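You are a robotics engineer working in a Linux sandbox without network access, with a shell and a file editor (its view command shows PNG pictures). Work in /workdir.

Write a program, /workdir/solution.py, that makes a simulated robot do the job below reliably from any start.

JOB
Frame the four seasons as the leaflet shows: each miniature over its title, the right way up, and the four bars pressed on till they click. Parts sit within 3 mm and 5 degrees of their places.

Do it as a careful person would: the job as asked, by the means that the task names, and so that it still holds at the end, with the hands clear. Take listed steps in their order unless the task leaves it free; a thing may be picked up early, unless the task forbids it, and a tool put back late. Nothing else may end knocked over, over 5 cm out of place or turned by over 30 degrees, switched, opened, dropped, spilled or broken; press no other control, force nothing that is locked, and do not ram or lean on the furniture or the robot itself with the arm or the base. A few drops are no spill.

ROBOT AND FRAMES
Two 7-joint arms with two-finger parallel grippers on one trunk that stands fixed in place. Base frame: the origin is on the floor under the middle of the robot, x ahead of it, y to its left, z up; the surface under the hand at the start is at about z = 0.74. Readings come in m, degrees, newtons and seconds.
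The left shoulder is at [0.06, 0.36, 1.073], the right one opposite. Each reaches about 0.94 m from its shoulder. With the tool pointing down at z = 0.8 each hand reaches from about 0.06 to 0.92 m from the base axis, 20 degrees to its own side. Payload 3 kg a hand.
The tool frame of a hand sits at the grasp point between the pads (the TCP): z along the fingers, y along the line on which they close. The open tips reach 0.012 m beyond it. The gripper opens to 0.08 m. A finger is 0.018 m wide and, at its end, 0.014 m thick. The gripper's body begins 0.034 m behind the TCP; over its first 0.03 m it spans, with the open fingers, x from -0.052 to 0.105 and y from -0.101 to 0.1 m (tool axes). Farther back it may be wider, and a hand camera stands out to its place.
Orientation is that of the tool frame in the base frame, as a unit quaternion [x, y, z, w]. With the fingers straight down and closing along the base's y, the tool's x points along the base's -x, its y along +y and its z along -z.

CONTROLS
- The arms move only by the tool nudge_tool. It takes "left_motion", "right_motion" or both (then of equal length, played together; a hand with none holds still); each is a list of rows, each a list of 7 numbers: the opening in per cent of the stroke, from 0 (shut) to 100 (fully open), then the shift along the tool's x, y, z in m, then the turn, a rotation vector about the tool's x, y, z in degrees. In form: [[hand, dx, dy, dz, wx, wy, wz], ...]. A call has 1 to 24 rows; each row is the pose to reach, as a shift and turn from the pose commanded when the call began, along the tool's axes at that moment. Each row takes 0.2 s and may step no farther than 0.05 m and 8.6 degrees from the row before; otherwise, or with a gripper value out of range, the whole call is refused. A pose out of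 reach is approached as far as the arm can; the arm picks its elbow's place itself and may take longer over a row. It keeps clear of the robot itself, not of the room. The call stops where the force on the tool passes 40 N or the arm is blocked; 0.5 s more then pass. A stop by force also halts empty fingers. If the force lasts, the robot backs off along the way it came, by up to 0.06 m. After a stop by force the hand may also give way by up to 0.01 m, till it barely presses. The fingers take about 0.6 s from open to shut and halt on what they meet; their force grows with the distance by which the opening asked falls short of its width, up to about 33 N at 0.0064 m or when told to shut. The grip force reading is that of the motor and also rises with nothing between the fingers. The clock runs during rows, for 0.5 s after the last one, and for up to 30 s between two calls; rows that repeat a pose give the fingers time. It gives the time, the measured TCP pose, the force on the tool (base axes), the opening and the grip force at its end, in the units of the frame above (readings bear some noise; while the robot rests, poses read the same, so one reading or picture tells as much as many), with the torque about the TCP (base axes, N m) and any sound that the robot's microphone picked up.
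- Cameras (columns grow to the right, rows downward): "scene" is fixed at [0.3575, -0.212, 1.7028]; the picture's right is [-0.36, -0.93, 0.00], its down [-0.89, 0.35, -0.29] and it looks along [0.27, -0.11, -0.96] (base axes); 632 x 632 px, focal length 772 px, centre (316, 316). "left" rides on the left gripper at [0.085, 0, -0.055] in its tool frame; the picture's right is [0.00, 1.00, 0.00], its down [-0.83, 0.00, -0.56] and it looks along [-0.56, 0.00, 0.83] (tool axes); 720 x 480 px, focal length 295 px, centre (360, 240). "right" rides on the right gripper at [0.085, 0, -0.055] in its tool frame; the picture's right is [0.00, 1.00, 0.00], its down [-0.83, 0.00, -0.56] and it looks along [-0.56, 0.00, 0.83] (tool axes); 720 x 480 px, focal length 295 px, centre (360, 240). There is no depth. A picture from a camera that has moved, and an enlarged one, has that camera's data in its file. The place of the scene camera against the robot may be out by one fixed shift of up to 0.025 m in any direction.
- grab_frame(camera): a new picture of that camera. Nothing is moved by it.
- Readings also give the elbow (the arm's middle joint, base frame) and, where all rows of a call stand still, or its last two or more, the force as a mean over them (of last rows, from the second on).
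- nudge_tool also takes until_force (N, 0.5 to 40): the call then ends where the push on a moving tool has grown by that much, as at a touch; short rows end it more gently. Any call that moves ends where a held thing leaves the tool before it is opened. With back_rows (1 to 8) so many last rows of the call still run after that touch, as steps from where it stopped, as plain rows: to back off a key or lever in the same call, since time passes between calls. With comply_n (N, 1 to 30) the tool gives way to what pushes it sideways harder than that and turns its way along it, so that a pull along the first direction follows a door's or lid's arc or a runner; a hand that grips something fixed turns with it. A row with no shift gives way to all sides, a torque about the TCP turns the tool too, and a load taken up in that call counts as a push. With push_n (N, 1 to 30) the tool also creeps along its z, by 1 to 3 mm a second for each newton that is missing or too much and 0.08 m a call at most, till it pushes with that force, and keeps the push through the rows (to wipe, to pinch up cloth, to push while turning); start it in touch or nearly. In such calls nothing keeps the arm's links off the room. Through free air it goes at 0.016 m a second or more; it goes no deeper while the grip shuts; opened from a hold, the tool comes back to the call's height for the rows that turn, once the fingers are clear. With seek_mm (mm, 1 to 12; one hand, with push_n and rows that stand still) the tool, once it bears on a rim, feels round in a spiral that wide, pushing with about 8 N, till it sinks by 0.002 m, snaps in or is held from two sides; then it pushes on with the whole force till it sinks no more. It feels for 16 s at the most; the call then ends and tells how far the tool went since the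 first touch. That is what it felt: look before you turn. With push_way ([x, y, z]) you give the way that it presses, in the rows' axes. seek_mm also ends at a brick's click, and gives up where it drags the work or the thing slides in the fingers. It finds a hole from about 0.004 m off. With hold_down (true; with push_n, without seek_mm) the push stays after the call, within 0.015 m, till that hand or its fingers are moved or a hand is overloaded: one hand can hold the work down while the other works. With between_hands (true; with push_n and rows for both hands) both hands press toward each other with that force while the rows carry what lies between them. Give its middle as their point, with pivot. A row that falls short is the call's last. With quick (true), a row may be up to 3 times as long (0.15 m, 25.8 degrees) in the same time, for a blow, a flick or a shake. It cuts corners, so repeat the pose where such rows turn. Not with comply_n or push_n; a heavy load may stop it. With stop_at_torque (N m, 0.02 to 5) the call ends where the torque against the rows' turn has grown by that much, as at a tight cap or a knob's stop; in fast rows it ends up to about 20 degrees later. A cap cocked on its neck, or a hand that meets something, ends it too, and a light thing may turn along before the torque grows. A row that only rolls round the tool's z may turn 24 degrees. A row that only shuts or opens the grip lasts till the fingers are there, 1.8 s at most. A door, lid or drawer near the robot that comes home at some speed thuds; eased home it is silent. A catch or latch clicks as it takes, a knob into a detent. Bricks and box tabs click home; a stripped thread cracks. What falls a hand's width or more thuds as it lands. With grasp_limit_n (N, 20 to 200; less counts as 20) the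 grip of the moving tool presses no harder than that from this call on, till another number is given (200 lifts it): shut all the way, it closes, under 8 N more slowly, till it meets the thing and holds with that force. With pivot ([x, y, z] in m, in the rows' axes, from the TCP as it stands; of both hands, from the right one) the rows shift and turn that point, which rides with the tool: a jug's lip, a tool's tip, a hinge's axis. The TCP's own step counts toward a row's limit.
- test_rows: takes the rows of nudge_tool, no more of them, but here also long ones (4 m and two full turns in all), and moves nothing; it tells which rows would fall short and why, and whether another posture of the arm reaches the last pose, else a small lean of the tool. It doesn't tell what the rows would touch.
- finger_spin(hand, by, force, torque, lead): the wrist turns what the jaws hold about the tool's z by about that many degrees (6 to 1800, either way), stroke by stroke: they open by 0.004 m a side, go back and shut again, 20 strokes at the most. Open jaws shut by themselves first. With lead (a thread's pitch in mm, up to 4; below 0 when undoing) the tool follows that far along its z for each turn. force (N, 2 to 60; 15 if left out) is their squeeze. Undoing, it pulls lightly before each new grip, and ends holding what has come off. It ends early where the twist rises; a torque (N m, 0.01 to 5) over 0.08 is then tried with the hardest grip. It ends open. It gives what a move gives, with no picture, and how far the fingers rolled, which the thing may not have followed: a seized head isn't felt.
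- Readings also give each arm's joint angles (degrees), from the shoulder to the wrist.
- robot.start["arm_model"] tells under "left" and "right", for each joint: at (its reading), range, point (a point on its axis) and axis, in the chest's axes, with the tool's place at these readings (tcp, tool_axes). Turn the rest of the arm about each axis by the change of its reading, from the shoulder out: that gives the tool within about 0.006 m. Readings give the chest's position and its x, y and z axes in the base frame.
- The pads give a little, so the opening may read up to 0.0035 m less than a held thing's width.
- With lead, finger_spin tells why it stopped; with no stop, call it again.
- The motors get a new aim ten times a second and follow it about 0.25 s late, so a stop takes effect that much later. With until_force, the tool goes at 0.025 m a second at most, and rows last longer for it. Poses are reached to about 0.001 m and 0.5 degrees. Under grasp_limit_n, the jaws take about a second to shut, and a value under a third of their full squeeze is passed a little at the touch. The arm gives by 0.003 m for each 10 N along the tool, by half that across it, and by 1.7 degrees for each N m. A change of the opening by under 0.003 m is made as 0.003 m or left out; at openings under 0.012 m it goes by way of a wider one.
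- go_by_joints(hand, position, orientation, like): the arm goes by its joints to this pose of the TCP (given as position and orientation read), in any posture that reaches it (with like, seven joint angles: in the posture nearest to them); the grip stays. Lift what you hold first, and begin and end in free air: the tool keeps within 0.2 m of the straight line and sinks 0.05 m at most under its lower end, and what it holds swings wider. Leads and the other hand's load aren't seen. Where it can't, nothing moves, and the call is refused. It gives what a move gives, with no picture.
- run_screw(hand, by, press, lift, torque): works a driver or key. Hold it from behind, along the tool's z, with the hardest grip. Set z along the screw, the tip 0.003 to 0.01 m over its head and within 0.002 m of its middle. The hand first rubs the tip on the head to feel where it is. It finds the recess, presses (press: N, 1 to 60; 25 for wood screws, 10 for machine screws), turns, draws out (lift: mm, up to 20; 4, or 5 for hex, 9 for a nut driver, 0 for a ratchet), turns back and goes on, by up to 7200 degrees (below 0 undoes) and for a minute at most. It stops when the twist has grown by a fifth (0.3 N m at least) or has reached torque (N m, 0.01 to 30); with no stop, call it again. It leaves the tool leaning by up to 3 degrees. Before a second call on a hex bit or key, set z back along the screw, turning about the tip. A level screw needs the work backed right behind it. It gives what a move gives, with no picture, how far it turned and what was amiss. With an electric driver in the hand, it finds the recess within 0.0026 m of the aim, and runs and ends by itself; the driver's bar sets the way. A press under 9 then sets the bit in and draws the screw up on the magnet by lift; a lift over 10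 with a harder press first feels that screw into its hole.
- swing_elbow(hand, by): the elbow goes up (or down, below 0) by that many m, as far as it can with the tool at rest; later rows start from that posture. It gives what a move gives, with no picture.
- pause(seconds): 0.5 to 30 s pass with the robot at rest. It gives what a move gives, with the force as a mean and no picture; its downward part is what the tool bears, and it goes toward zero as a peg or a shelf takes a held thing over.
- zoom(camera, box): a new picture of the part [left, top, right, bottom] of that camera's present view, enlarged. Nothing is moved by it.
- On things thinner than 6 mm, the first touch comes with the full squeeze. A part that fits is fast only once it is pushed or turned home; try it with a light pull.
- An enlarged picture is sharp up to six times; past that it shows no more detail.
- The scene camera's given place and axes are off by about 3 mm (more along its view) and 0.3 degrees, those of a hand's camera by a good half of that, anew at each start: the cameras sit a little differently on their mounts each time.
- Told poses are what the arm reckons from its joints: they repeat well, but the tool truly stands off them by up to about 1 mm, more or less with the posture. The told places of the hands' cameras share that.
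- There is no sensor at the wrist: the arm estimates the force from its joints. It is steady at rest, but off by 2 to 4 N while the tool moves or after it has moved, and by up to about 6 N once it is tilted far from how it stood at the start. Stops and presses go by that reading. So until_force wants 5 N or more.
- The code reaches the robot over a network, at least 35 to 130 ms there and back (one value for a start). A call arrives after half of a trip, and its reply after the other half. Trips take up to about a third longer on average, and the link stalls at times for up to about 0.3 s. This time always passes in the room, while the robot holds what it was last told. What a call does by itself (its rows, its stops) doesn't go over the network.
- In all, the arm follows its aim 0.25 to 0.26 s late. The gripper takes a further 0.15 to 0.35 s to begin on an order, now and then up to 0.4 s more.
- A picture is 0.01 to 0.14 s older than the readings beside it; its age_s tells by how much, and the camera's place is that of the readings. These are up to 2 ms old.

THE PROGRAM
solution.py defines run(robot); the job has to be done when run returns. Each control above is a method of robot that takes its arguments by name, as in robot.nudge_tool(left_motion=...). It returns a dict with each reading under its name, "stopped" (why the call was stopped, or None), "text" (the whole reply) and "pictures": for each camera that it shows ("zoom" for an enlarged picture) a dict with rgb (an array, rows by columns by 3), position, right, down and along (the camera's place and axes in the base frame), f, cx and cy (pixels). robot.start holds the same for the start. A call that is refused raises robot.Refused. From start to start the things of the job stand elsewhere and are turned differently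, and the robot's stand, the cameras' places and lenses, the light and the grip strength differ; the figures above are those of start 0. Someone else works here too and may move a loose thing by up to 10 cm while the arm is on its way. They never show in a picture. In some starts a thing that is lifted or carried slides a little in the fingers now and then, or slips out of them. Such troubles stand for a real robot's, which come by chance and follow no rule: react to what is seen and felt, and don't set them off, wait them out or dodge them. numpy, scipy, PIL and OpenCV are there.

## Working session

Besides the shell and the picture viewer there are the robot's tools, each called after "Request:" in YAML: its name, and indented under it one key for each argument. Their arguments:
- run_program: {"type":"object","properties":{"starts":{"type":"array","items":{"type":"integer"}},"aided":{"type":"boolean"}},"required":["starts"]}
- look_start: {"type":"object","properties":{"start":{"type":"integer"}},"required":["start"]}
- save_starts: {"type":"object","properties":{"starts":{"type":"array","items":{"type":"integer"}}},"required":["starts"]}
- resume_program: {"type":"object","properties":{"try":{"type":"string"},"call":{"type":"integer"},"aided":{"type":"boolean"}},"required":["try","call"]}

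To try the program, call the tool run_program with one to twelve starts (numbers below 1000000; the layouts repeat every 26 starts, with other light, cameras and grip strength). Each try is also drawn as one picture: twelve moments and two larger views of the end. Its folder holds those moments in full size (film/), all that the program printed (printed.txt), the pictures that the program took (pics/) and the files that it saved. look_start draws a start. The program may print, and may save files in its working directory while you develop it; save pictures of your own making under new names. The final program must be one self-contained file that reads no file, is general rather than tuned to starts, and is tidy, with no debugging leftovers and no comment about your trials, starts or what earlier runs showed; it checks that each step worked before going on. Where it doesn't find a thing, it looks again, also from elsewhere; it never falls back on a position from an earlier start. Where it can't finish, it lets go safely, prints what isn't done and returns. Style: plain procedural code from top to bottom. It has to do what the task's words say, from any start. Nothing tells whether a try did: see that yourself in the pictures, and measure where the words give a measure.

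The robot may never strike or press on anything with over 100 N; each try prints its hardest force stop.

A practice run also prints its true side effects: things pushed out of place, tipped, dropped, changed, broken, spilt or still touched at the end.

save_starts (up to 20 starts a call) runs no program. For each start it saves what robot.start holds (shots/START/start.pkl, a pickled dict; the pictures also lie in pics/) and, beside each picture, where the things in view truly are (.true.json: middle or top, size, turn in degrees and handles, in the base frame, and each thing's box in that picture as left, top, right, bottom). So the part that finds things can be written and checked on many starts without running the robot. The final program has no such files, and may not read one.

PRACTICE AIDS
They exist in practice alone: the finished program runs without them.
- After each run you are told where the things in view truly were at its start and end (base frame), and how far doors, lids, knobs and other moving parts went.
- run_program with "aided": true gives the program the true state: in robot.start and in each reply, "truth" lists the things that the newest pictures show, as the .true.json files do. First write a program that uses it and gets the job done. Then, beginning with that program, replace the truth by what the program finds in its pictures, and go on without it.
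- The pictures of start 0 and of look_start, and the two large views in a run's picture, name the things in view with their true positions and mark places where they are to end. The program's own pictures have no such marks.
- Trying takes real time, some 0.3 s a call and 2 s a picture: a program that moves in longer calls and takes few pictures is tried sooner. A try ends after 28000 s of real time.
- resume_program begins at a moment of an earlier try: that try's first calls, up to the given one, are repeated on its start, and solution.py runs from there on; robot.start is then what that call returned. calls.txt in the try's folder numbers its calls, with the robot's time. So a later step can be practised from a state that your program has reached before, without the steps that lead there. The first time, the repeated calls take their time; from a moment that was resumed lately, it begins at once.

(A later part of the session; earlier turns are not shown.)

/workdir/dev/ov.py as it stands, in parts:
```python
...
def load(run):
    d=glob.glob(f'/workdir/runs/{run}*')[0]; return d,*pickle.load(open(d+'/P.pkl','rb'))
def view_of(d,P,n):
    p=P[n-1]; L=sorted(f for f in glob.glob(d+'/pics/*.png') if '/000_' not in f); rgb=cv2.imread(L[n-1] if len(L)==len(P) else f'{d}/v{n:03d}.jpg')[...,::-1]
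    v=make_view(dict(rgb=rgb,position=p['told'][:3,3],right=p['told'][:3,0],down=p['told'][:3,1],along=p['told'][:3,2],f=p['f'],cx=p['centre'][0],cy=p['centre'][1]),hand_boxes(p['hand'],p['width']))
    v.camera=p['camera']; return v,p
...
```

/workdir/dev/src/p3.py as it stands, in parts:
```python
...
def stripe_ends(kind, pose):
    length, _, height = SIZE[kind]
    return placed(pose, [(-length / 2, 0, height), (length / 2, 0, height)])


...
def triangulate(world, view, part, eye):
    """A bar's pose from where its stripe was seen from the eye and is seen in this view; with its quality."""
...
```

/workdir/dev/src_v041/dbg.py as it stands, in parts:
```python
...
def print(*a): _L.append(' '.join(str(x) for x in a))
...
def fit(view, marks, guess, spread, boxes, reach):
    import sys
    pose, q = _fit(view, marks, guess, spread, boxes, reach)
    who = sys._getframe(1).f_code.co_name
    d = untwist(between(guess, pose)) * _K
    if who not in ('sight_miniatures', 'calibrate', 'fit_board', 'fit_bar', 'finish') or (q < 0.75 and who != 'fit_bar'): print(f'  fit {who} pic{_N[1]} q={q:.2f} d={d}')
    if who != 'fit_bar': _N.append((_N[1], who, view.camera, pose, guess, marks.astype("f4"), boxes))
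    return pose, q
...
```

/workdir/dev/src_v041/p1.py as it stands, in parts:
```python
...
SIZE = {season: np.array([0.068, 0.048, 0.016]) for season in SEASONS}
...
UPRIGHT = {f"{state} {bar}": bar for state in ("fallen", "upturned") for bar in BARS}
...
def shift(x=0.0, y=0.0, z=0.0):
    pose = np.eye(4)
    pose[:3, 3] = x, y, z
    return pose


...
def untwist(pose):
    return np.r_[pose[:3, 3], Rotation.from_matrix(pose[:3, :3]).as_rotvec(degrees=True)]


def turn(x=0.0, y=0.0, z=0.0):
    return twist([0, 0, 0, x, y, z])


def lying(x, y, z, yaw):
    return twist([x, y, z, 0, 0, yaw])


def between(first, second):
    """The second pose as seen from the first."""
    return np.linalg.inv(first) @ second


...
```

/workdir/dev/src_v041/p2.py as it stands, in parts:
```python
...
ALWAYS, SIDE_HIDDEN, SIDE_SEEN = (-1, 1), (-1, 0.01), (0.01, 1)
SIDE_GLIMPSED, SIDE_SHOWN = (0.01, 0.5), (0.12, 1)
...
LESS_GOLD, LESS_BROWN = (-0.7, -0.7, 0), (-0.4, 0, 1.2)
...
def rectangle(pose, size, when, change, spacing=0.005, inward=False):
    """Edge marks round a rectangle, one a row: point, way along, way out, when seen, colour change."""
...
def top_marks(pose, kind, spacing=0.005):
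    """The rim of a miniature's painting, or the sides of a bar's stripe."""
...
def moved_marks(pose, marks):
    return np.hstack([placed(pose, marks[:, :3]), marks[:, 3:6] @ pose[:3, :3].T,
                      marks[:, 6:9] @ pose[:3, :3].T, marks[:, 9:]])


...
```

View /workdir/dev/a.png

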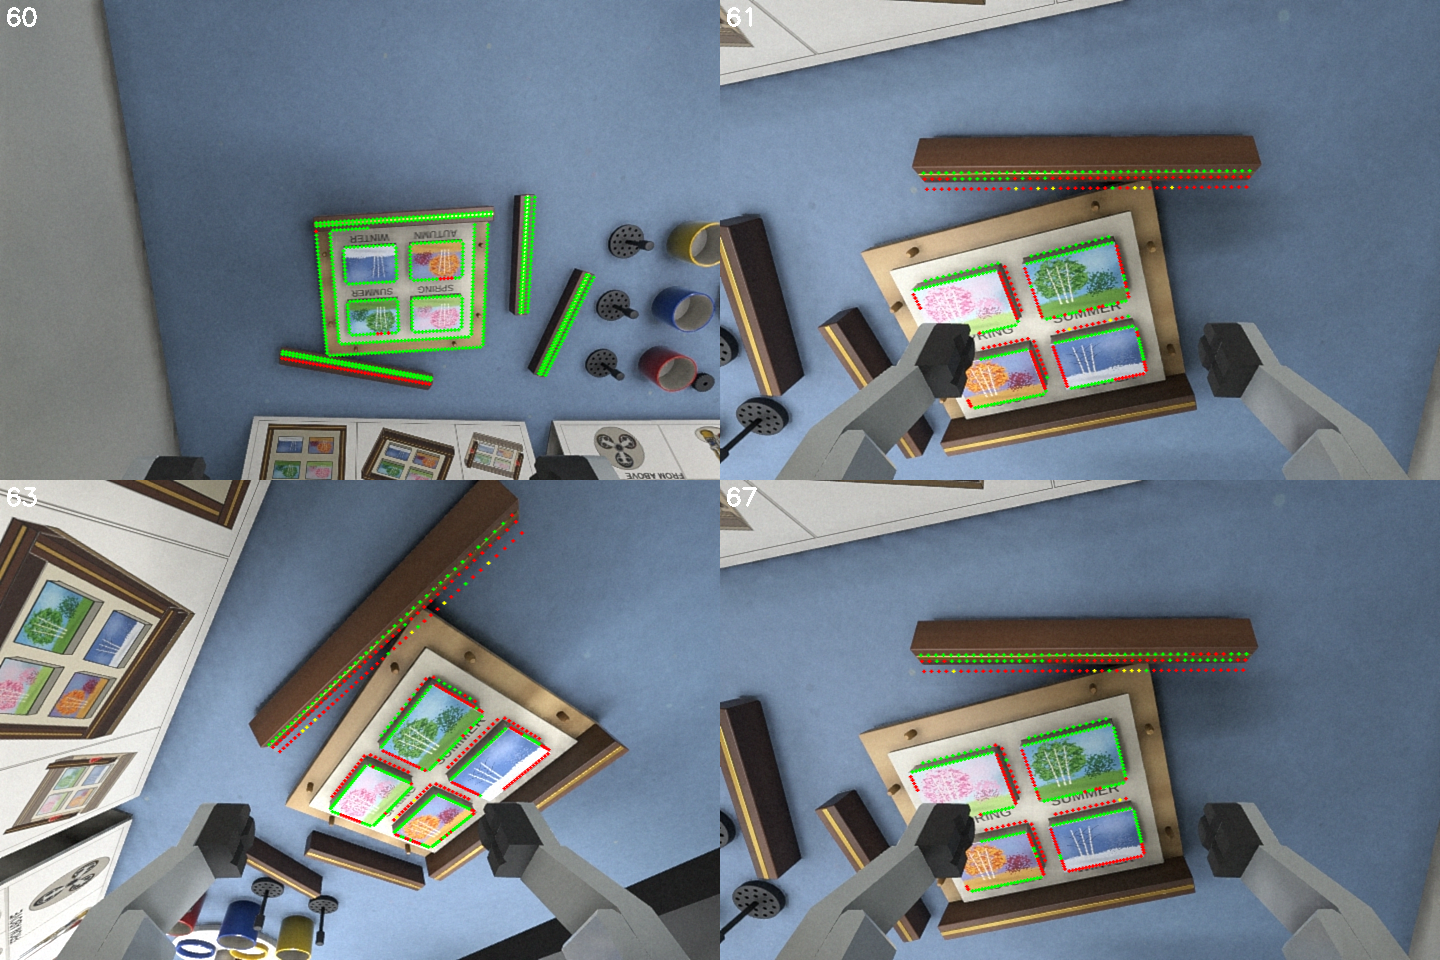

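```bash
cd /workdir; python - <<'E'
import sys
sys.argv=['x']
exec(open('dev/ov.py').read().split("\nif __name__")[0])
d,P,F=load('041_start63')
ims=[]
for n,box in ((60,(260,320,460,410)),(61,(170,110,570,290)),(63,(220,0,560,290)),(65,(0,0,720,480))):
    v,p=view_of(d,P,n); im=v.rgb[...,::-1].astype('u1')[box[1]:box[3],box[0]:box[2]]
    k=min(900/im.shape[1],450/im.shape[0]); im=cv2.resize(im,None,fx=k,fy=k,interpolation=cv2.INTER_CUBIC)
    c=np.zeros((450,900,3),'u1'); c[:im.shape[0],:im.shape[1]]=im[:450,:900]; ims.append(c)
cv2.imwrite('dev/a.png',np.vstack([np.hstack(ims[:2]),np.hstack(ims[2:])]))
E
tail -30 runs/041_start63/printed.txt | cut -c1-300; ls runs/041_start63/film; cat dev/resume.sh; cat dev/src/dbg.py
```

```text
Looking again: no long bar is in sight.
Looking again: no long bar is in sight.
Looking again: no long bar is in sight.
Looking again: no long bar is in sight.
Looking again: no long bar is in sight.
Looking again: no long bar is in sight.
Looking again: no long bar is in sight.
Not done: long bar, short bar, short bar.
END filled [0, 1, 2, 3, 5] elbow [0.062, 65.1, 12.0] cpu 133
00_0s.png
01_27s.png
02_56s.png
03_88s.png
04_119s.png
05_151s.png
06_205s.png
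07_257s.png
08_328s.png
09_406s.png
10_542s.png
11_661s.png
#!/bin/sh
# usage: resume.sh FOLDER CALL [extra-file]
cd /workdir; dev/build.sh >/dev/null
if [ -n "$3" ]; then cat $3 >> solution.py; echo "_RESUME = ('$1', $2, _extra)" >> solution.py; else echo "_RESUME = ('$1', $2, None)" >> solution.py; fi


# ---- debug tail
import time as _t
_print, _L = print, []
def print(*a): _L.append(' '.join(str(x) for x in a))
np.set_printoptions(precision=2, suppress=True, linewidth=160)
_fit, _send, _look, _N, _W, _ff, _mg = fit, send, look, [0, 0], [], fit_face, measure_grip
tilt_of = lambda P: angle_between(P[:3, 2], np.array([0, 0, 1.]))
_K = (1e3, 1e3, 1e3, 1, 1, 1)
def _who():
    import sys
    f = sys._getframe(2)
    while f.f_code.co_name in ('fit_part', '<genexpr>'): f = f.f_back
    return f.f_code.co_name
def fit(view, marks, guess, spread, boxes, reach):
    import sys
    pose, q = _fit(view, marks, guess, spread, boxes, reach)
    who = sys._getframe(1).f_code.co_name
    d = untwist(between(guess, pose)) * _K
    if who not in ('sight_miniatures', 'calibrate', 'fit_board', 'fit_bar', 'finish') or (q < 0.75 and who != 'fit_bar'): print(f'  fit {who} pic{_N[1]} q={q:.2f} d={d}')
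    if who != 'fit_bar': _N.append((_N[1], who, view.camera, pose, guess, marks.astype("f4"), boxes))
    return pose, q
def fit_face(view, face, frame, offset, spread, *starts):
    import sys
    pose, q = _ff(view, face, frame, offset, spread, *starts)
    who = _who()
    if who == 'seek_face': return pose, q
    if who not in ('measure_grip', 'check_windows', 'sight_miniatures') or .5 < q < .85: print(f'  face {who} pic{_N[1]} q={q:.2f} d={untwist(between(frame, pose)) * _K}')
    if who != 'measure_grip': _N.append((_N[1], who, view.camera, pose @ offset, frame @ offset, part_marks('summer').astype("f4"), []))
    return pose, q
_fb = fit_bar
def fit_bar(view, kind, frame, offset, spread, boxes, reach, *a):
    import sys
    pose, q = _fb(view, kind, frame, offset, spread, boxes, reach, *a)
    who = _who()
    if who == 'triangulate' and spread is not TRIANGULATED: return pose, q
    if who not in ('measure_grip', 'sight_bars', 'inspect') or (q < .7 and who == 'sight_bars'): print(f'  bar {who} pic{_N[1]} q={q:.2f} d={untwist(between(frame, pose)) * _K}')
    if who not in ('measure_grip', 'inspect'): _N.append((_N[1], who, view.camera, pose @ offset, frame @ offset, part_marks(kind).astype("f4"), boxes))
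    return pose, q
def measure_grip(world, **k):
    g = world.grip
    try: _mg(world, **k)
    finally:
        k = world.held.kind; v = _V[0]
        q = settle(v, part_marks(k), world.hand @ world.grip, np.full(6, 1e-6), [], .0007)[1]
        print(f'  grip {k} pic{_N[1]} edge q={q:.2f} w={world.width} d={untwist(world.grip @ np.linalg.inv(g)) * _K}')
        _N.append((_N[1], 'grip', v.camera, world.hand @ world.grip, world.hand @ g, part_marks(k).astype("f4"), []))
_V, _E = [None], [1, 0, 0]
_te = tuck_elbow
def tuck_elbow(world):
    q = world.joints; _te(world); _E[2] += 1
    print(f'  tuck {q.round().astype(int)} -> {world.joints.round().astype(int)} room {elbow_room(world, q):.3f} -> {elbow_room(world, world.joints):.3f} z {world.hand[2, 3]:.3f}')
def send(world, poses, **options):
    r = _send(world, poses, **options); _N[0] += 1
    if not _W: _W.append(world)
    _E[0] = min(_E[0], elbow_room(world, world.joints)); _E[1] = max(_E[1], abs(world.joints[2]))
    snd = [l for l in r['text'].split('\n') if not l.startswith(('left', 'right', 'chest', 'time'))]
    snd = [l for l in snd if not l.startswith(('stop', 'hardest'))]
    if 'passed its limit' in str(r['stopped']) or 'blocked' in str(r['stopped']) or any('snap' not in l for l in snd): import sys; print('! t', r['time_s'], sys._getframe(1).f_code.co_name, sys._getframe(2).f_code.co_name, str(r['stopped'])[:70], snd)
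    if r['stopped'] or snd: print(f"  t={r['time_s']} {str(r['stopped'])[11:75]} {snd} F={r['right_ft_force']} w={world.width}")
    return r
_P = []
def look(world, box=None):
    v = _V[0] = _look(world, box); _N[1] += 1
    cv2.imwrite(f'v{_N[1]:03d}.jpg', v.rgb[..., ::-1].astype('u1'), [1, 95])
    _P.append(dict(told=v.told, camera=v.camera, f=v.f, centre=v.centre, hand=world.hand, width=world.width, board=world.board, grip=world.grip,
                   held=world.held and world.held.kind, filled=dict(world.filled), loose=[(p.kind, p.pose) for p in world.loose], table=world.table))
    return v
def _wrap(name, show):
    f = globals()[name]
    def g(*a, **k):
        t = _t.process_time()
        try: r = f(*a, **k)
        except Trouble as e: print(f'{name} TROUBLE {e}'); raise
        print(f'{name} [{_t.process_time() - t:.1f}s]', show(r, *a)); return r
    globals()[name] = g
_p = lambda P: f'({P[0,3]:.3f},{P[1,3]:.3f},{P[2,3]:.4f},{yaw_of(P):.0f})'
_wrap('survey', lambda r, w, *a: f'board {_p(w.board)} wall {w.wall:.3f} side {w.side:.3f} foot {w.foot:.3f} front {w.front:.3f} clutter {w.clutter.n} ' + ' '.join(p.kind[:3] + _p(p.pose) for p in w.loose))
_wrap('inspect', lambda r, w, p, e: f'{p.kind} found {r} sure {p.sure} propped {p.propped} {_p(p.pose)} tilt {tilt_of(p.pose):.1f} pic{_N[1]}')
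_wrap('calibrate', lambda r, w: f'mount {untwist(w.mount) * (1e3, 1e3, 1e3, 1, 1, 1)} table {w.table:.4f}')
_wrap('next_move', lambda r, w, *a: f'seat {a[0]} {r[0].kind} {r[1] and Rotation.from_matrix((r[1].pose @ DOWN)[:3, :3]).as_euler("ZYX", degrees=True)} place {None if r[2] is None else _p(r[2])}')
_wrap('pick', lambda r, w, p, g: f'{p.kind} w={w.width} stance {stance_of(w.hand)} grip {untwist(w.grip @ g.squared) * (1e3, 1e3, 1e3, 1, 1, 1)}')
_wrap('seek_face', lambda r, v, f, pt: f'{pt} q={r[1]:.2f} {_p(r[0])} tilt {tilt_of(r[0]):.0f}')
_wrap('dragging_hand', lambda r, w, p, s: f'{p.kind} {_p(p.pose)} slide {s[:2, 3] * 1e3} stance {stance_of(r)}')
_se, _lo = seat_error, lower
def seat_error(world, seat, pose):
    import sys
    e = _se(world, seat, pose); who = sys._getframe(1).f_code.co_name
    if who == 'line_up': print('  ERR', e * _K)
    if who == 'lies_in_seat' and sys._getframe(2).f_code.co_name == 'finish': print('SEATED', e * _K)
    return e
def lower(world, seat, h):
    r = _lo(world, seat, h); print('  LOW', _se(world, seat, world.hand @ world.grip) * _K, round(r * 1e3, 1)); return r
_DROP, _follow = [], follow
def follow(world, stances, step, *a):
    if _DROP and a and world.held:
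        share = _DROP.pop(0)
        if share:
            poses = sweep(stances, step); n = max(int(share * len(poses)), 2)
            while n > 21: send(world, poses[:20]); poses = poses[20:]; n -= 20
            rows = rows_for(world.hand, (poses + poses[-1:] * 3)[:n + 3], 0)
            for row in rows[n - 1:]: row[0] = min(100 * (world.span + 0.012) / STROKE, 100)
            r = world.robot.nudge_tool(right_motion=rows); world.hand = pose_in(r, 'right'); send(world, [world.hand] * 8)
            print('DROP', world.held.kind, _p(world.hand @ world.grip), world.width)
            raise Trouble(f'dropped the {world.held.kind}')
    return _follow(world, stances, step, *a)
_ml = move_left
def move_left(world, goal, opening, *a):
    w = _ml(world, goal, opening, *a); r = _LAST[0]
    print(f"  left w={w} off={untwist(between(goal, pose_in(r, 'left'))) * _K} F={r['left_ft_force']} q={np.round(r['left_joint angles']).astype(int)}")
    return w
_C, _S, _LAST = [0], {}, [None]
class _Count:
    def __init__(self, robot): self._r = robot
    def __getattr__(self, name):
        a = getattr(self._r, name)
        if name in ('start', 'Refused'): return a
        def f(**k):
            r = _LAST[0] = a(**k); _C[0] += 1; return r
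        return f
def _keep(name):
    f = globals()[name]
    def g(world, *a):
        import pickle
        _S[_C[0]] = name, a, pickle.dumps({k: v for k, v in vars(world).items() if k not in ('robot', 'frame')})
        print(f'@{_C[0]} {name}')
        return f(world, *a)
    globals()[name] = g
_keep('survey'); _keep('insert')
_run = run
def _resume(robot, folder, call, extra):
    import pickle
    name, a, state = pickle.load(open(f'/workdir/runs/{folder}/S.pkl', 'rb'))[call]
    world = Record(robot=robot, frame=Record(rgb=np.zeros((480, 720, 3)), **pickle.load(open(f'/workdir/runs/{folder}/S.pkl', 'rb'))['frame']), **pickle.loads(state))
    _C[0] = call; _W.append(world)
    if not hasattr(world, 'last_seen'): world.last_seen = {k: seat_pose(world, i) for i, k in enumerate(SEASONS)}
    if not hasattr(world, 'side'): world.side = world.wall
    if not hasattr(world, 'left'): world.left = hand_pose(LEFT_REST)
    if not hasattr(world, 'arm'):
        world.arm = arm_model(pickle.load(open('/workdir/shots/8/start.pkl', 'rb')))
    world.joints = np.array(robot.start['right_joint angles']) if 'right_joint angles' in robot.start else world.joints
    if extra: return extra(world, *a)
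    if name == 'insert':
        try: part = world.held; insert(world, *a); finish(world, *a, part)
        except Trouble as e: print(f'Looking again: {e}'); recover(world)
    work(world)
_RESUME = None
def run(robot):
    import pickle, traceback
    try: _resume(_Count(robot), *_RESUME) if _RESUME else _run(_Count(robot))
    except Exception: print(traceback.format_exc()[-500:]); _print(traceback.format_exc()[-500:])
    _S['frame'] = dict(f=_W[0].frame.f, centre=_W[0].frame.centre); pickle.dump(_S, open('S.pkl', 'wb'))
    pickle.dump((_P, _N[2:]), open('P.pkl', 'wb')); pickle.dump(_W[0].faces, open('faces.pkl', 'wb'))
    open('log.txt', 'w').write('\n'.join(_L)); _print(*[l for l in _L if l.startswith(('Look', 'Not', 'The', '!'))][-8:], sep='\n')
    _print('END filled', list(_W[0].filled), 'elbow', np.round(_E, 3).tolist(), 'cpu', round(_t.process_time()))
```

View /workdir/dev/a.png

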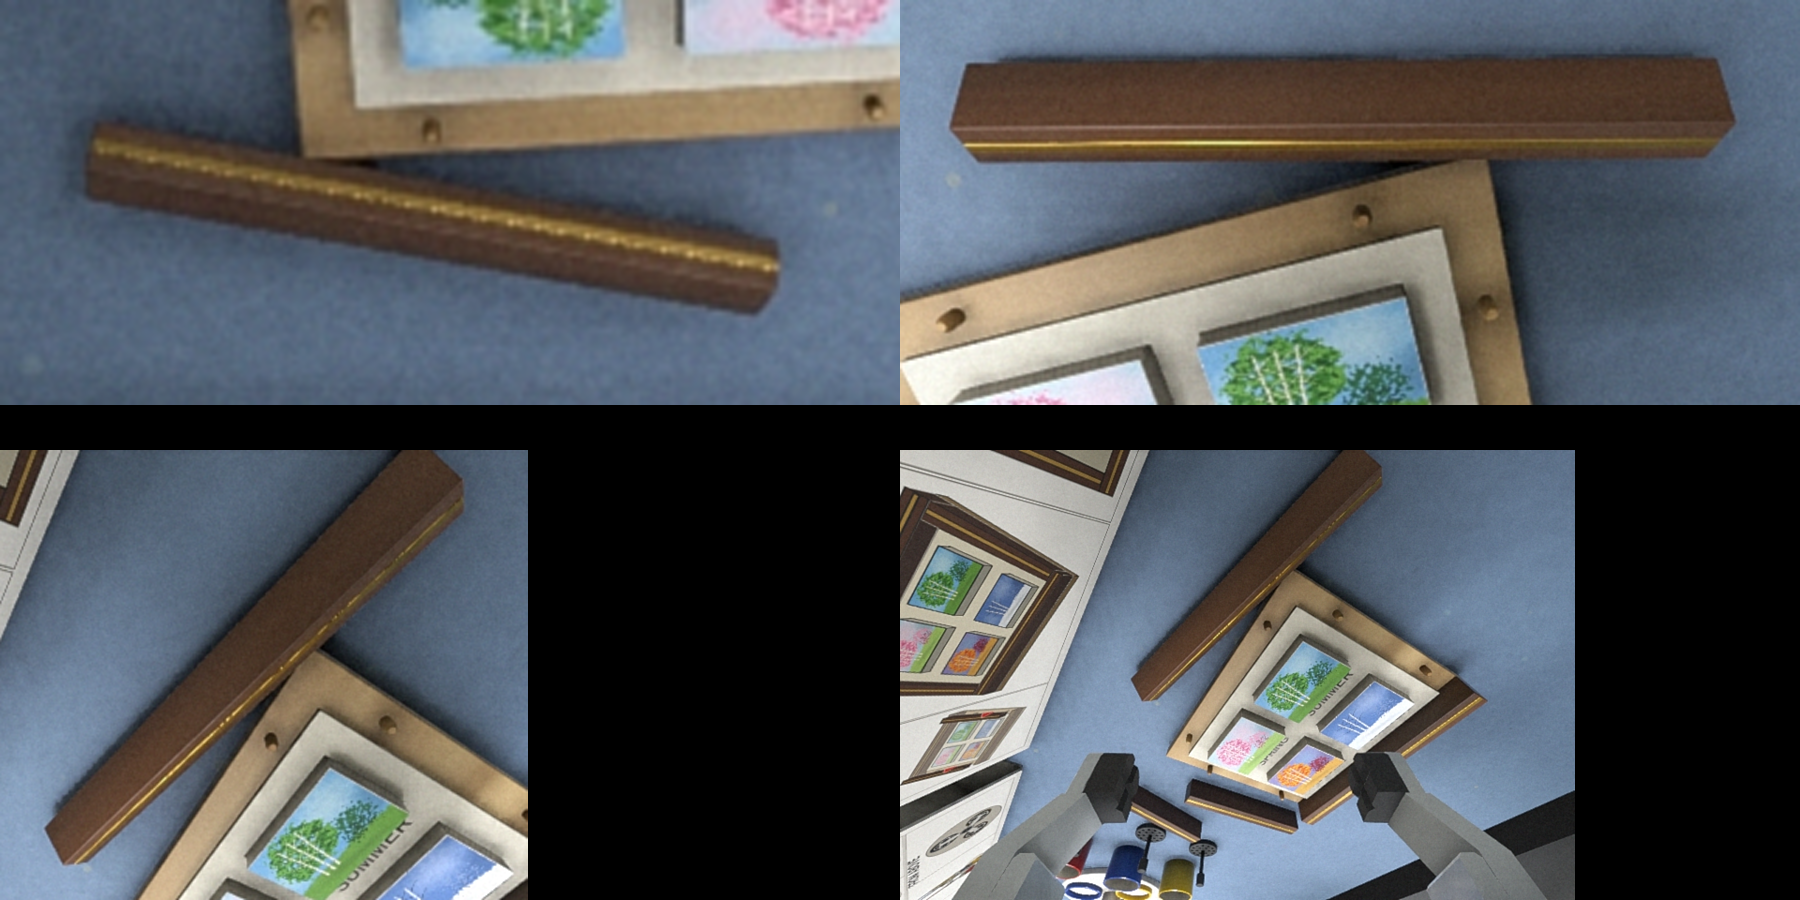

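```bash
cd /workdir; cat dev/t4.py | head -40; cat dev/ed.py; grep -l "inspect.*bar found" runs/*/log.txt | wc -l; grep -h "inspect.*bar found" runs/03[5-9]*/log.txt runs/04*/log.txt | cut -c1-140 | awk '{print}' | head -70
```

```text
exec(open('/workdir/dev/ov.py').read().split("if __name__")[0])
import os
def world_at(d,P,n):
    v,p=view_of(d,P,n)
    w=Record(table=p['table'],board=p['board'],filled=p['filled'],held=None,loose=[],faces={},last_seen={})
    find_board(w,v); plan=plan_view(v,v.camera,AREA,w.table,.002)
    w.wall,w.side,w.foot,w.front,bare=find_limits(plan,w.board); return w,v
if __name__=='__main__':
    d,P,F=load('040_start40')
    for n in (1,8,9,10):
        w,v=world_at(d,P,n)
        plan=plan_view(v,v.camera,AREA,w.table+.016,.0025)
        print(n,[(k[:3],round(s,2),m[:2].round(3).tolist()) for k,(s,m,y) in best_matches(plan,{k:miniature_pattern(k,.0025) for k in SEASONS},8,within_limits(w,plan)).items()])
    d,P,F=load('040_start45'); w,v=world_at(d,P,22)
    plan=plan_view(v,v.camera,AREA,w.table+.024,.001)
    print([(m[:2].round(3).tolist(),round(y),round(l,3)) for m,y,l in find_stripes(plan,within_limits(w,plan,.008))])
    light=cv2.GaussianBlur(np.log(plan.rgb[...,:2].mean(-1).clip(0)+8),(0,0),.7)
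    ridge=cv2.morphologyEx(light,cv2.MORPH_TOPHAT,cv2.getStructuringElement(cv2.MORPH_ELLIPSE,(13,13)))
    warmth=cv2.GaussianBlur(plan.tones[...,1],(0,0),1)-np.median(plan.tones[...,1])
    s=np.s_[610:700,220:420]
    cv2.imwrite('a.png',cv2.resize(np.hstack([plan.rgb[s][...,::-1],np.dstack([(warmth[s]>.15)*100,((ridge[s]>.25)&(warmth[s]>.15))*255,(ridge[s]>.25)*160])]).clip(0,255).astype('u1'),None,fx=3,fy=3,interpolation=0))
    d,P,F=load('040_start51'); w,v=world_at(d,P,83)
    plan=plan_view(v,v.camera,AREA,w.table+.018,.002); t=plan.tones-np.median(plan.tones[within_limits(w,plan)],axis=0)
    print(t[int((.7-.009)/.002),[int((x-.24)/.002) for x in(.55,.58,.61,.64,.67)]])
def edit(p, *pairs):
    p='/workdir/dev/src/'+p+'.py'; s=open(p).read()
    for a,b in pairs:
        assert s.count(a)==1,(p,a,s.count(a))
        s=s.replace(a,b)
    open(p,'w').write(s)
def swap(p, start, end, new):
    p='/workdir/dev/src/'+p+'.py'; s=open(p).read()
    i=s.index(start); j=s.index(end,i+1) if end else len(s)
    open(p,'w').write(s[:i]+new+s[j:])
38
inspect [1.7s] fallen long bar found True sure False propped False (0.512,-0.231,0.7396,98) tilt 0.0 pic2
inspect [1.8s] fallen long bar found True sure False propped False (0.559,-0.241,0.7396,88) tilt 0.0 pic3
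inspect [1.8s] fallen long bar found True sure False propped False (0.559,-0.240,0.7396,89) tilt 0.0 pic12
inspect [1.8s] fallen long bar found True sure False propped True (0.558,-0.245,0.7433,89) tilt 2.7 pic22
inspect [1.6s] fallen long bar found True sure False propped False (0.542,-0.221,0.7396,89) tilt 0.0 pic24
inspect [1.6s] fallen long bar found True sure False propped False (0.532,-0.211,0.7396,89) tilt 0.0 pic26
inspect [1.6s] fallen long bar found True sure False propped False (0.521,-0.224,0.7396,89) tilt 0.0 pic31
inspect [1.8s] fallen long bar found False sure False propped False (0.869,-0.238,0.7400,96) tilt 0.0 pic14
inspect [1.7s] fallen long bar found False sure False propped False (0.869,-0.238,0.7400,96) tilt 0.0 pic15
inspect [1.9s] fallen long bar found True sure False propped True (0.869,-0.236,0.7406,96) tilt 0.2 pic19
inspect [2.4s] long bar found True sure False propped False (0.628,-0.335,0.7562,1) tilt 0.3 pic74
inspect [2.0s] short bar found True sure False propped False (0.702,-0.218,0.7556,81) tilt 0.2 pic102
inspect [2.0s] short bar found True sure False propped False (0.703,-0.217,0.7560,-99) tilt 0.7 pic105
inspect [2.1s] short bar found True sure True propped False (0.736,0.025,0.7401,22) tilt 0.0 pic91
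inspect [1.7s] short bar found True sure False propped False (0.449,-0.272,0.7551,-60) tilt 0.3 pic92
inspect [2.2s] short bar found True sure True propped False (0.755,-0.005,0.7400,-12) tilt 0.0 pic85
inspect [2.1s] short bar found True sure True propped False (0.754,-0.005,0.7400,-12) tilt 0.0 pic88
inspect [1.8s] short bar found True sure True propped False (0.754,-0.005,0.7400,-12) tilt 0.0 pic91
inspect [2.1s] short bar found True sure True propped False (0.755,-0.004,0.7400,-12) tilt 0.0 pic94
inspect [2.2s] short bar found True sure True propped False (0.740,-0.313,0.7400,67) tilt 0.0 pic101
inspect [2.8s] long bar found True sure True propped False (0.897,-0.216,0.7399,-88) tilt 0.0 pic58
inspect [2.1s] fallen long bar found True sure False propped False (0.847,-0.202,0.7399,81) tilt 0.0 pic59
inspect [2.3s] fallen long bar found True sure False propped False (0.753,-0.405,0.7399,36) tilt 0.0 pic64
inspect [2.0s] fallen long bar found True sure False propped False (0.765,-0.423,0.7399,38) tilt 0.0 pic68
inspect [1.8s] fallen long bar found True sure False propped True (0.764,-0.424,0.7433,38) tilt 2.3 pic71
inspect [2.0s] fallen long bar found True sure False propped False (0.770,-0.422,0.7399,36) tilt 0.0 pic74
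inspect [0.0s] fallen long bar found False sure False propped False (0.830,0.196,0.7399,90) tilt 0.0 pic74
inspect [2.1s] fallen long bar found True sure False propped False (0.765,-0.423,0.7399,36) tilt 0.0 pic77
inspect [2.1s] fallen long bar found True sure False propped False (0.766,-0.423,0.7399,36) tilt 0.0 pic80
inspect [2.0s] fallen long bar found True sure False propped True (0.764,-0.424,0.7478,36) tilt 0.2 pic83
inspect [2.0s] fallen long bar found True sure False propped False (0.771,-0.423,0.7399,36) tilt 0.0 pic86
inspect [1.9s] fallen long bar found True sure False propped False (0.765,-0.424,0.7399,35) tilt 0.0 pic89
inspect [2.4s] long bar found True sure True propped False (0.499,-0.194,0.7402,-95) tilt 0.0 pic80
inspect [2.4s] long bar found True sure True propped False (0.876,-0.210,0.7402,90) tilt 0.0 pic81
inspect [2.1s] fallen long bar found True sure False propped False (0.799,-0.204,0.7402,81) tilt 0.0 pic107
inspect [2.1s] long bar found True sure True propped False (0.829,-0.211,0.7402,82) tilt 0.0 pic113
inspect [2.0s] fallen long bar found True sure False propped False (0.852,-0.213,0.7402,82) tilt 0.0 pic116
inspect [2.0s] fallen long bar found True sure False propped False (0.843,-0.344,0.7402,82) tilt 0.0 pic121
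inspect [1.6s] upturned long bar found True sure False propped False (0.765,-0.427,0.7399,37) tilt 0.0 pic2
inspect [1.6s] fallen long bar found True sure False propped False (0.501,-0.193,0.7399,90) tilt 0.0 pic10
inspect [1.8s] short bar found True sure True propped False (0.722,0.023,0.7399,1) tilt 0.0 pic43
inspect [1.9s] short bar found True sure True propped False (0.699,-0.035,0.7399,-3) tilt 0.0 pic44
inspect [2.0s] fallen long bar found False sure False propped False (0.867,-0.241,0.7402,98) tilt 0.0 pic11
inspect [1.5s] fallen long bar found False sure False propped False (0.867,-0.241,0.7402,98) tilt 0.0 pic12
inspect [1.9s] fallen long bar found False sure False propped False (0.869,-0.239,0.7402,96) tilt 0.0 pic14
inspect [1.5s] fallen long bar found False sure False propped False (0.869,-0.239,0.7402,96) tilt 0.0 pic15
inspect [1.5s] fallen short bar found False sure False propped False (0.703,0.027,0.7403,176) tilt 0.0 pic30
inspect [1.6s] fallen short bar found False sure False propped False (0.703,0.027,0.7403,176) tilt 0.0 pic31
inspect [2.0s] fallen long bar found False sure False propped False (0.869,-0.239,0.7402,96) tilt 0.0 pic50
inspect [1.8s] fallen long bar found False sure False propped False (0.869,-0.239,0.7402,96) tilt 0.0 pic51
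inspect [1.9s] short bar found True sure True propped False (0.702,0.028,0.7402,-4) tilt 0.0 pic100
inspect [1.4s] fallen short bar found True sure False propped False (0.492,-0.245,0.7402,96) tilt 0.0 pic101
inspect [1.5s] fallen short bar found True sure False propped False (0.493,-0.245,0.7402,96) tilt 0.0 pic109
inspect [1.6s] fallen short bar found True sure False propped False (0.466,-0.229,0.7402,95) tilt 0.0 pic111
inspect [1.6s] fallen short bar found True sure False propped False (0.446,-0.108,0.7402,96) tilt 0.0 pic116
inspect [1.6s] upturned short bar found False sure False propped False (0.562,-0.054,0.7400,14) tilt 0.0 pic2
inspect [1.4s] upturned short bar found False sure False propped False (0.562,-0.054,0.7400,14) tilt 0.0 pic3
inspect [1.4s] upturned short bar found False sure False propped False (0.562,-0.053,0.7395,16) tilt 0.0 pic23
inspect [1.3s] upturned short bar found True sure False propped False (0.563,-0.051,0.7395,15) tilt 0.0 pic24
inspect [1.5s] upturned short bar found True sure False propped False (0.563,-0.050,0.7395,15) tilt 0.0 pic27
inspect [1.6s] upturned short bar found False sure False propped False (0.562,-0.053,0.7395,16) tilt 0.0 pic39
inspect [1.5s] upturned short bar found False sure False propped False (0.562,-0.053,0.7395,16) tilt 0.0 pic40
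inspect [1.6s] upturned short bar found False sure False propped False (0.733,0.162,0.7395,94) tilt 0.0 pic50
inspect [1.4s] upturned short bar found False sure False propped False (0.733,0.162,0.7395,94) tilt 0.0 pic51
inspect [1.8s] upturned short bar found False sure False propped False (0.562,-0.053,0.7395,16) tilt 0.0 pic85
inspect [1.6s] upturned short bar found False sure False propped False (0.562,-0.053,0.7395,16) tilt 0.0 pic86
inspect [1.4s] upturned short bar found False sure False propped False (0.563,-0.053,0.7395,16) tilt 0.0 pic94
inspect [1.5s] upturned short bar found False sure False propped False (0.563,-0.053,0.7395,16) tilt 0.0 pic95
inspect [1.8s] short bar found True sure True propped False (0.560,-0.045,0.7395,9) tilt 0.0 pic97
inspect [2.8s] long bar found True sure True propped False (0.847,-0.189,0.7403,91) tilt 0.0 pic52
```

```bash
cd /workdir; cat > dev/t6.py <<'E'
exec(open('/workdir/dev/ov.py').read().split("\nif __name__")[0])
import re,time
def cases(pattern):
    for f in sorted(glob.glob(f'/workdir/runs/{pattern}/log.txt')):
        run=f.split('/')[-2]; L=[l for l in open(f) if l.startswith('inspect') and ' bar found' in l and '[0.0s]' not in l]
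        if not L: continue
        try: d,P,F=load(run)
        except Exception: continue
        for l in L:
            m=re.match(r'inspect \[.*?\] (.*) found (\w+) sure (\w+) propped (\w+) \((.*)\) tilt (.*) pic(\d+)',l)
            if not m: continue
            kind,n=m[1],int(m[7]); x,y,z,yaw=map(float,m[5].split(','))
            if kind not in SIZE: continue
            o=[k for k in range(1,n) if P[k-1]['hand'][2,3]>1.15]
            if not o: continue
            v,p=view_of(d,P,n); eye=P[o[-1]-1]['camera'][:3,3]
            pose=lying(x,y,z,yaw); ends=stripe_ends(kind,pose)
            ends=eye+(ends-eye)*((p['table']+SIZE[kind][2]-eye[2])/(ends-eye)[:,2:])
            w=Record(table=p['table'],board=p['board'],filled=p['filled'],held=None,loose=[],faces={})
            part=Record(kind=kind,pose=lying(*ends.mean(0)[:2],p['table'],yaw),sure=False,propped=False)
            yield run,n,m,w,v,part,eye
def outline(kind):
    size=SIZE[kind]
    s=np.vstack([rectangle(shift(z=size[2]),size-.0005,SIDE_HIDDEN,LESS_BROWN),rectangle(shift(),size-.0005,SIDE_SHOWN,LESS_BROWN)])
    s=s[s[:,3]!=0]
    return s if kind in UPRIGHT else np.vstack([top_marks(shift(),kind),s])
if __name__=='__main__':
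  for run,n,m,w,v,part,eye in cases(sys.argv[1]):
    if len(sys.argv)>2 and (part.kind in UPRIGHT)!=(sys.argv[2]=='f'): continue
    pose,q=triangulate(w,v,part,eye); h=SIZE[part.kind][2]; top=pose@shift(z=h)
    R=[fit(v,moved_marks(shift(z=-h),outline(part.kind)),top@turn(x=r),(1e-5,.0005,.0005,8,.3,.3),[],.002) for r in range(-60,61,15)]
    b=max(R,key=lambda r:r[1])
    print(run,n,part.kind,m[2],m[4],f'q {q:.2f} z {pose[2,3]-w.table:.4f}',np.array([r[1] for r in R]),untwist(between(top,b[0]))[3].round(),(b[0]@shift(z=-h/2))[:3,3].round(4).tolist())
E
python dev/t6.py '04*' u; python dev/t6.py '03*' u
```

```text
040_start40 100 short bar True False q 0.94 z 0.0007 [0.5  0.52 0.58 0.72 0.87 0.65 0.51 0.52 0.5 ] 5.0 [0.7024, 0.0288, 0.753]
040_start45 97 short bar True False q 0.70 z 0.0014 [0.6  0.61 0.57 0.72 0.6  0.62 0.56 0.54 0.57] -5.0 [0.5602, -0.0462, 0.7531]
040_start47 52 long bar True False q 1.00 z 0.0007 [0.5  0.52 0.63 0.87 1.   0.87 0.52 0.5  0.51] 2.0 [0.8463, -0.1889, 0.7529]
040_start47 53 long bar True False q 1.00 z 0.0002 [0.54 0.53 0.57 0.87 1.   1.   0.64 0.51 0.53] -1.0 [0.7849, -0.087, 0.7524]
040_start51 84 short bar True False q 0.72 z 0.0017 [0.5  0.57 0.57 0.65 0.58 0.58 0.51 0.52 0.5 ] -3.0 [0.6744, 0.0138, 0.7545]
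040_start51 89 short bar True False q 0.81 z 0.0015 [0.57 0.82 0.63 0.85 0.85 0.64 0.65 0.52 0.52] -0.0 [0.6743, 0.0143, 0.7541]
040_start51 96 short bar True False q 1.00 z 0.0023 [0.56 0.61 0.98 1.   1.   0.81 0.83 0.51 0.51] -0.0 [0.6744, 0.0147, 0.7548]
041_start53 67 long bar False False q 0.19 z 0.0014 [0.14 0.14 0.16 0.16 0.12 0.18 0.14 0.11 0.12] 13.0 [0.7341, -0.2479, 0.7534]
041_start55 69 long bar False False q 0.10 z -0.0050 [0.07 0.1  0.1  0.07 0.1  0.1  0.07 0.18 0.21] 57.0 [0.7937, -0.2838, 0.7527]
041_start56 61 long bar True False q 1.00 z 0.0010 [0.5  0.51 0.51 0.81 0.86 0.87 1.   0.59 0.5 ] 0.0 [0.7848, -0.1942, 0.7534]
041_start56 62 long bar True False q 1.00 z 0.0008 [0.5  0.5  0.81 0.9  1.   0.9  0.91 0.9  0.5 ] -2.0 [0.8482, -0.2137, 0.7531]
041_start56 66 long bar True False q 0.98 z 0.0008 [0.5  0.5  0.69 0.82 0.81 0.81 0.95 0.5  0.51] 5.0 [0.7447, -0.1831, 0.7533]
041_start56 67 long bar True False q 1.00 z -0.0006 [0.5  0.5  0.51 0.91 0.8  0.92 0.77 0.92 0.5 ] 6.0 [0.8497, -0.2141, 0.752]
041_start56 71 long bar True False q 1.00 z -0.0010 [0.5  0.87 1.   0.85 0.88 0.84 0.51 0.5  0.5 ] -4.0 [0.8495, -0.2138, 0.7515]
041_start56 72 long bar True True q 0.92 z 0.0150 [0.51 0.51 0.61 0.81 0.95 0.65 0.53 0.51 0.52] -2.0 [0.6602, -0.1705, 0.7673]
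041_start63 61 long bar False False q 0.41 z -0.0003 [0.65 0.65 0.64 0.45 0.45 0.42 0.43 0.69 0.69] 69.0 [0.7762, -0.2449, 0.7597]
041_start63 63 long bar False False q 0.35 z 0.0003 [0.7  0.7  0.68 0.5  0.26 0.26 0.26 0.27 0.62] -49.0 [0.7962, -0.2484, 0.7567]
041_start63 65 long bar False False q 0.37 z 0.0005 [0.73 0.72 0.67 0.3  0.28 0.29 0.28 0.28 0.65] -49.0 [0.7959, -0.2486, 0.7566]
041_start63 67 long bar False False q 0.45 z -0.0005 [0.59 0.6  0.61 0.36 0.36 0.36 0.38 0.64 0.65] 69.0 [0.7763, -0.2448, 0.7595]
041_start63 69 long bar False False q 0.45 z 0.0000 [0.72 0.73 0.73 0.32 0.45 0.45 0.35 0.65 0.65] -47.0 [0.7957, -0.2488, 0.7558]
041_start63 71 long bar False False q 0.43 z -0.0008 [0.81 0.81 0.81 0.48 0.49 0.49 0.47 0.7  0.71] -46.0 [0.7951, -0.2503, 0.7551]
041_start63 74 long bar False False q 0.43 z -0.0006 [0.79 0.79 0.78 0.53 0.5  0.44 0.59 0.66 0.67] -46.0 [0.7951, -0.2503, 0.7552]
041_start63 77 long bar False False q 0.47 z -0.0004 [0.61 0.66 0.64 0.38 0.36 0.37 0.38 0.65 0.66] -48.0 [0.796, -0.2488, 0.7557]
030_start14 96 short bar True False q 0.91 z -0.0004 [0.5  0.5  0.5  0.65 0.88 0.9  0.6  0.6  0.51] 1.0 [0.7744, -0.2244, 0.7518]
030_start14 102 short bar True False q 0.90 z 0.0000 [0.46 0.59 0.91 0.97 0.86 0.69 0.59 0.53 0.52] -3.0 [0.7718, -0.2242, 0.7522]
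030_start14 108 short bar True False q 0.95 z 0.0010 [0.5  0.62 0.89 0.72 0.9  0.67 0.6  0.54 0.51] -7.0 [0.7664, -0.2223, 0.7533]
030_start14 114 short bar True False q 1.00 z -0.0007 [0.52 0.52 0.54 0.8  0.78 0.76 0.77 0.51 0.5 ] -9.0 [0.7702, -0.2219, 0.7517]
030_start14 120 short bar True False q 1.00 z -0.0011 [0.51 0.51 0.57 0.77 0.77 0.76 0.71 0.5  0.5 ] -10.0 [0.7694, -0.2242, 0.7513]
030_start14 126 short bar True False q 0.99 z 0.0009 [0.5  0.5  0.5  0.67 1.   0.89 0.64 0.5  0.5 ] -1.0 [0.7676, -0.2241, 0.7531]
030_start14 132 short bar True False q 1.00 z 0.0009 [0.5  0.5  0.5  0.68 0.97 0.96 0.66 0.65 0.51] 6.0 [0.776, -0.2244, 0.7533]
030_start14 138 short bar True False q 1.00 z 0.0002 [0.5  0.5  0.5  0.67 1.   0.7  0.69 0.69 0.5 ] -4.0 [0.7733, -0.224, 0.7524]
030_start15 76 short bar True False q 1.00 z 0.0016 [0.52 0.54 0.77 1.   1.   0.78 0.78 0.52 0.52] -0.0 [0.6915, -0.0137, 0.7535]
030_start15 77 short bar True False q 0.98 z 0.0025 [0.51 0.85 0.93 0.98 0.98 0.73 0.76 0.52 0.52] -0.0 [0.6665, 0.029, 0.7545]
030_start17 56 long bar True False q 1.00 z -0.0008 [0.52 0.55 0.6  0.84 0.94 0.81 0.53 0.51 0.52] -7.0 [0.8279, -0.187, 0.7515]
030_start17 57 long bar True False q 0.99 z 0.0016 [0.51 0.58 0.52 0.73 0.86 0.86 0.88 0.51 0.5 ] -4.0 [0.5496, -0.3452, 0.7537]
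030_start17 92 short bar True False q 1.00 z -0.0006 [0.5  0.52 0.96 0.95 0.94 0.73 0.49 0.51 0.48] 1.0 [0.7033, -0.2239, 0.7514]
030_start17 98 short bar True False q 1.00 z 0.0009 [0.5  0.5  0.5  0.82 1.   0.77 0.57 0.56 0.48] -1.0 [0.7002, -0.2243, 0.753]
030_start17 104 short bar True False q 1.00 z -0.0003 [0.51 0.6  0.6  0.81 1.   0.76 0.5  0.5  0.5 ] 3.0 [0.7126, -0.2236, 0.7518]
030_start17 112 short bar True False q 1.00 z -0.0002 [0.5  0.51 0.49 0.78 0.9  0.9  0.83 0.56 0.56] -2.0 [0.7144, -0.225, 0.7519]
030_start17 118 short bar True False q 1.00 z 0.0004 [0.56 0.55 0.88 0.88 0.87 0.83 0.6  0.54 0.5 ] 1.0 [0.7038, -0.2242, 0.7523]
030_start17 124 short bar True False q 1.00 z 0.0002 [0.46 0.53 0.68 0.69 0.96 0.97 0.97 0.53 0.5 ] -0.0 [0.6969, -0.2521, 0.7522]
030_start18 74 long bar True False q 0.94 z -0.0002 [0.5  0.53 0.53 0.92 0.95 0.74 0.5  0.5  0.5 ] 2.0 [0.7736, -0.2212, 0.752]
030_start18 80 long bar True False q 0.78 z -0.0007 [0.51 0.54 0.66 0.73 0.72 0.77 0.75 0.5  0.49] 3.0 [0.7734, -0.2222, 0.7516]
030_start18 86 long bar True False q 0.82 z -0.0006 [0.52 0.54 0.73 0.71 0.74 0.51 0.81 0.5  0.5 ] 7.0 [0.7876, -0.2231, 0.7518]
030_start18 95 long bar False False q 0.32 z 0.0219 [0.28 0.28 0.28 0.3  0.27 0.45 0.47 0.31 0.32] 29.0 [0.737, -0.2319, 0.7755]
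030_start19 82 short bar True False q 0.99 z -0.0001 [0.5  0.56 0.69 0.79 0.9  0.9  0.8  0.51 0.5 ] -3.0 [0.7214, -0.2547, 0.7523]
030_start19 88 short bar True False q 1.00 z -0.0010 [0.5  0.52 0.52 0.9  1.   0.8  0.5  0.5  0.5 ] 3.0 [0.72, -0.2541, 0.7513]
030_start20 55 long bar True False q 0.98 z 0.0001 [0.5  0.62 0.64 0.86 0.97 0.81 0.57 0.51 0.51] -5.0 [0.8302, -0.2027, 0.7524]
030_start20 56 long bar True False q 1.00 z -0.0013 [0.44 0.54 0.6  0.74 0.7  0.76 0.82 0.51 0.51] -6.0 [0.7809, -0.3089, 0.7512]
030_start20 77 long bar True False q 0.93 z 0.0005 [0.5  0.5  0.51 0.64 0.92 0.93 0.6  0.61 0.46] 7.0 [0.7543, -0.1919, 0.753]
030_start20 85 long bar True False q 0.98 z -0.0009 [0.51 0.5  0.5  0.67 0.86 0.7  0.66 0.56 0.41] 6.0 [0.7478, -0.1924, 0.7515]
030_start3 68 long bar True False q 1.00 z 0.0013 [0.5  0.5  0.5  0.97 1.   0.94 0.58 0.59 0.53] -3.0 [0.799, -0.2161, 0.7538]
030_start3 69 long bar True False q 0.92 z 0.0008 [0.51 0.5  0.68 0.67 0.71 0.65 0.63 0.5  0.51] -4.0 [0.8377, -0.2824, 0.7534]
030_start3 86 long bar True False q 0.95 z 0.0011 [0.51 0.51 0.52 0.65 0.95 0.73 0.5  0.5  0.5 ] 2.0 [0.7865, -0.2685, 0.7536]
031_start22 56 long bar True False q 0.92 z -0.0014 [0.5  0.5  0.76 0.87 0.86 0.92 0.62 0.61 0.41] -0.0 [0.8909, -0.1198, 0.7509]
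031_start22 57 long bar True True q 0.77 z 0.0073 [0.56 0.55 0.57 0.63 0.73 0.73 0.54 0.54 0.62] 10.0 [0.7859, -0.1741, 0.7597]
031_start23 9 long bar True False q 0.95 z -0.0003 [0.52 0.69 0.79 0.78 0.95 0.84 0.62 0.64 0.5 ] -1.0 [0.909, -0.2101, 0.7518]
031_start23 32 long bar True False q 0.97 z -0.0003 [0.49 0.84 0.78 0.84 0.98 0.86 0.59 0.77 0.5 ] 2.0 [0.9091, -0.2101, 0.7518]
031_start23 63 long bar True False q 0.99 z -0.0001 [0.5  0.55 0.89 0.89 0.89 0.85 0.61 0.5  0.5 ] -11.0 [0.9115, -0.2101, 0.7524]
031_start23 79 long bar True False q 1.00 z -0.0004 [0.51 0.53 0.73 0.85 0.98 0.84 0.62 0.52 0.51] 3.0 [0.8389, -0.2854, 0.7517]
031_start24 2 short bar True False q 0.90 z 0.0008 [0.52 0.52 0.61 0.94 0.72 0.66 0.52 0.53 0.52] -0.0 [0.5579, -0.038, 0.7529]
031_start24 27 short bar True False q 0.95 z 0.0007 [0.56 0.56 0.6  0.6  0.69 0.71 0.52 0.54 0.53] 8.0 [0.5594, -0.0366, 0.7528]
031_start24 55 short bar True False q 0.86 z 0.0006 [0.54 0.54 0.62 0.64 0.62 0.63 0.52 0.54 0.52] -21.0 [0.5585, -0.0421, 0.7532]
031_start24 65 short bar True False q 0.89 z 0.0002 [0.54 0.55 0.62 0.69 0.65 0.65 0.52 0.54 0.51] -9.0 [0.5593, -0.0395, 0.7522]
031_start24 84 short bar True False q 0.91 z 0.0007 [0.56 0.56 0.65 0.61 0.61 0.61 0.53 0.56 0.53] -22.0 [0.5587, -0.0425, 0.7534]
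031_start25 88 short bar True False q 0.96 z 0.0067 [0.5  0.51 0.94 1.   0.96 0.77 0.63 0.52 0.57] -11.0 [0.6739, 0.0119, 0.759]
031_start25 91 short bar True False q 1.00 z 0.0035 [0.5  0.92 0.81 1.   1.   0.84 0.85 0.6  0.6 ] -0.0 [0.6734, 0.0143, 0.7553]
032_start18 34 short bar True False q 0.89 z 0.0020 [0.5  0.5  0.69 0.92 0.7  0.6  0.56 0.5  0.54] -9.0 [0.6287, 0.0587, 0.7544]
033_start5 34 short bar True False q 0.95 z 0.0001 [0.5  0.52 0.61 0.69 0.61 0.61 0.52 0.52 0.54] -16.0 [0.7117, -0.0252, 0.7523]
038_start28 74 long bar True False q 1.00 z 0.0156 [0.52 0.53 0.7  0.76 0.92 0.92 0.92 0.62 0.66] -4.0 [0.6282, -0.3358, 0.7676]
038_start29 102 short bar True False q 0.97 z 0.0147 [0.72 0.68 0.4  0.61 0.9  0.9  0.9  0.6  0.66] -2.0 [0.7025, -0.2175, 0.7671]
038_start29 105 short bar True False q 0.97 z 0.0163 [0.56 0.5  0.77 0.97 0.94 0.78 0.73 0.52 0.57] -2.0 [0.7022, -0.2169, 0.7687]
038_start30 91 short bar True False q 1.00 z 0.0023 [0.52 0.94 0.9  1.   1.   0.88 0.6  0.63 0.63] -0.0 [0.7388, 0.0252, 0.7543]
038_start30 92 short bar True False q 0.97 z 0.0151 [0.56 0.56 0.52 0.73 0.94 0.86 0.94 0.55 0.66] 1.0 [0.4496, -0.2722, 0.767]
038_start33 85 short bar True False q 1.00 z 0.0006 [0.56 0.59 0.74 1.   1.   0.85 0.85 0.59 0.58] -0.0 [0.7543, -0.0053, 0.7525]
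038_start33 88 short bar True False q 1.00 z 0.0002 [0.53 0.66 0.94 1.   1.   0.85 0.86 0.56 0.56] -0.0 [0.7542, -0.0053, 0.7521]
038_start33 91 short bar True False q 1.00 z -0.0001 [0.53 0.56 0.77 1.   1.   0.81 0.82 0.55 0.55] -0.0 [0.7545, -0.0052, 0.7518]
038_start33 94 short bar True False q 0.82 z 0.0024 [0.51 0.6  0.88 0.9  0.82 0.72 0.6  0.57 0.59] -14.0 [0.7533, -0.0079, 0.7549]
038_start33 101 short bar True False q 1.00 z -0.0003 [0.37 0.58 0.4  0.85 0.85 0.85 0.85 0.5  0.5 ] -9.0 [0.7413, -0.3144, 0.752]
038_start35 58 long bar True False q 0.99 z 0.0009 [0.51 0.51 0.7  0.94 0.95 0.82 0.8  0.5  0.5 ] -5.0 [0.8955, -0.2157, 0.7531]
038_start39 80 long bar True False q 1.00 z 0.0002 [0.42 0.43 0.8  0.81 1.   1.   1.   0.52 0.53] -0.0 [0.4992, -0.1929, 0.7522]
038_start39 81 long bar True False q 1.00 z 0.0006 [0.51 0.78 0.81 0.81 0.81 0.82 0.52 0.5  0.54] 5.0 [0.875, -0.2096, 0.7528]
038_start39 113 long bar True False q 0.00 z 0.0020 [0.05 0.03 0.05 0.19 0.05 0.05 0.05 0.05 0.03] -9.0 [0.8296, -0.211, 0.7543]
039_start35 43 short bar True False q 1.00 z -0.0008 [0.52 0.76 0.89 1.   1.   0.85 0.87 0.6  0.6 ] 0.0 [0.7218, 0.0234, 0.7511]
039_start35 44 short bar True False q 1.00 z -0.0004 [0.52 0.71 0.87 1.   1.   1.   0.77 0.62 0.62] 0.0 [0.6984, -0.0348, 0.7515]
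```

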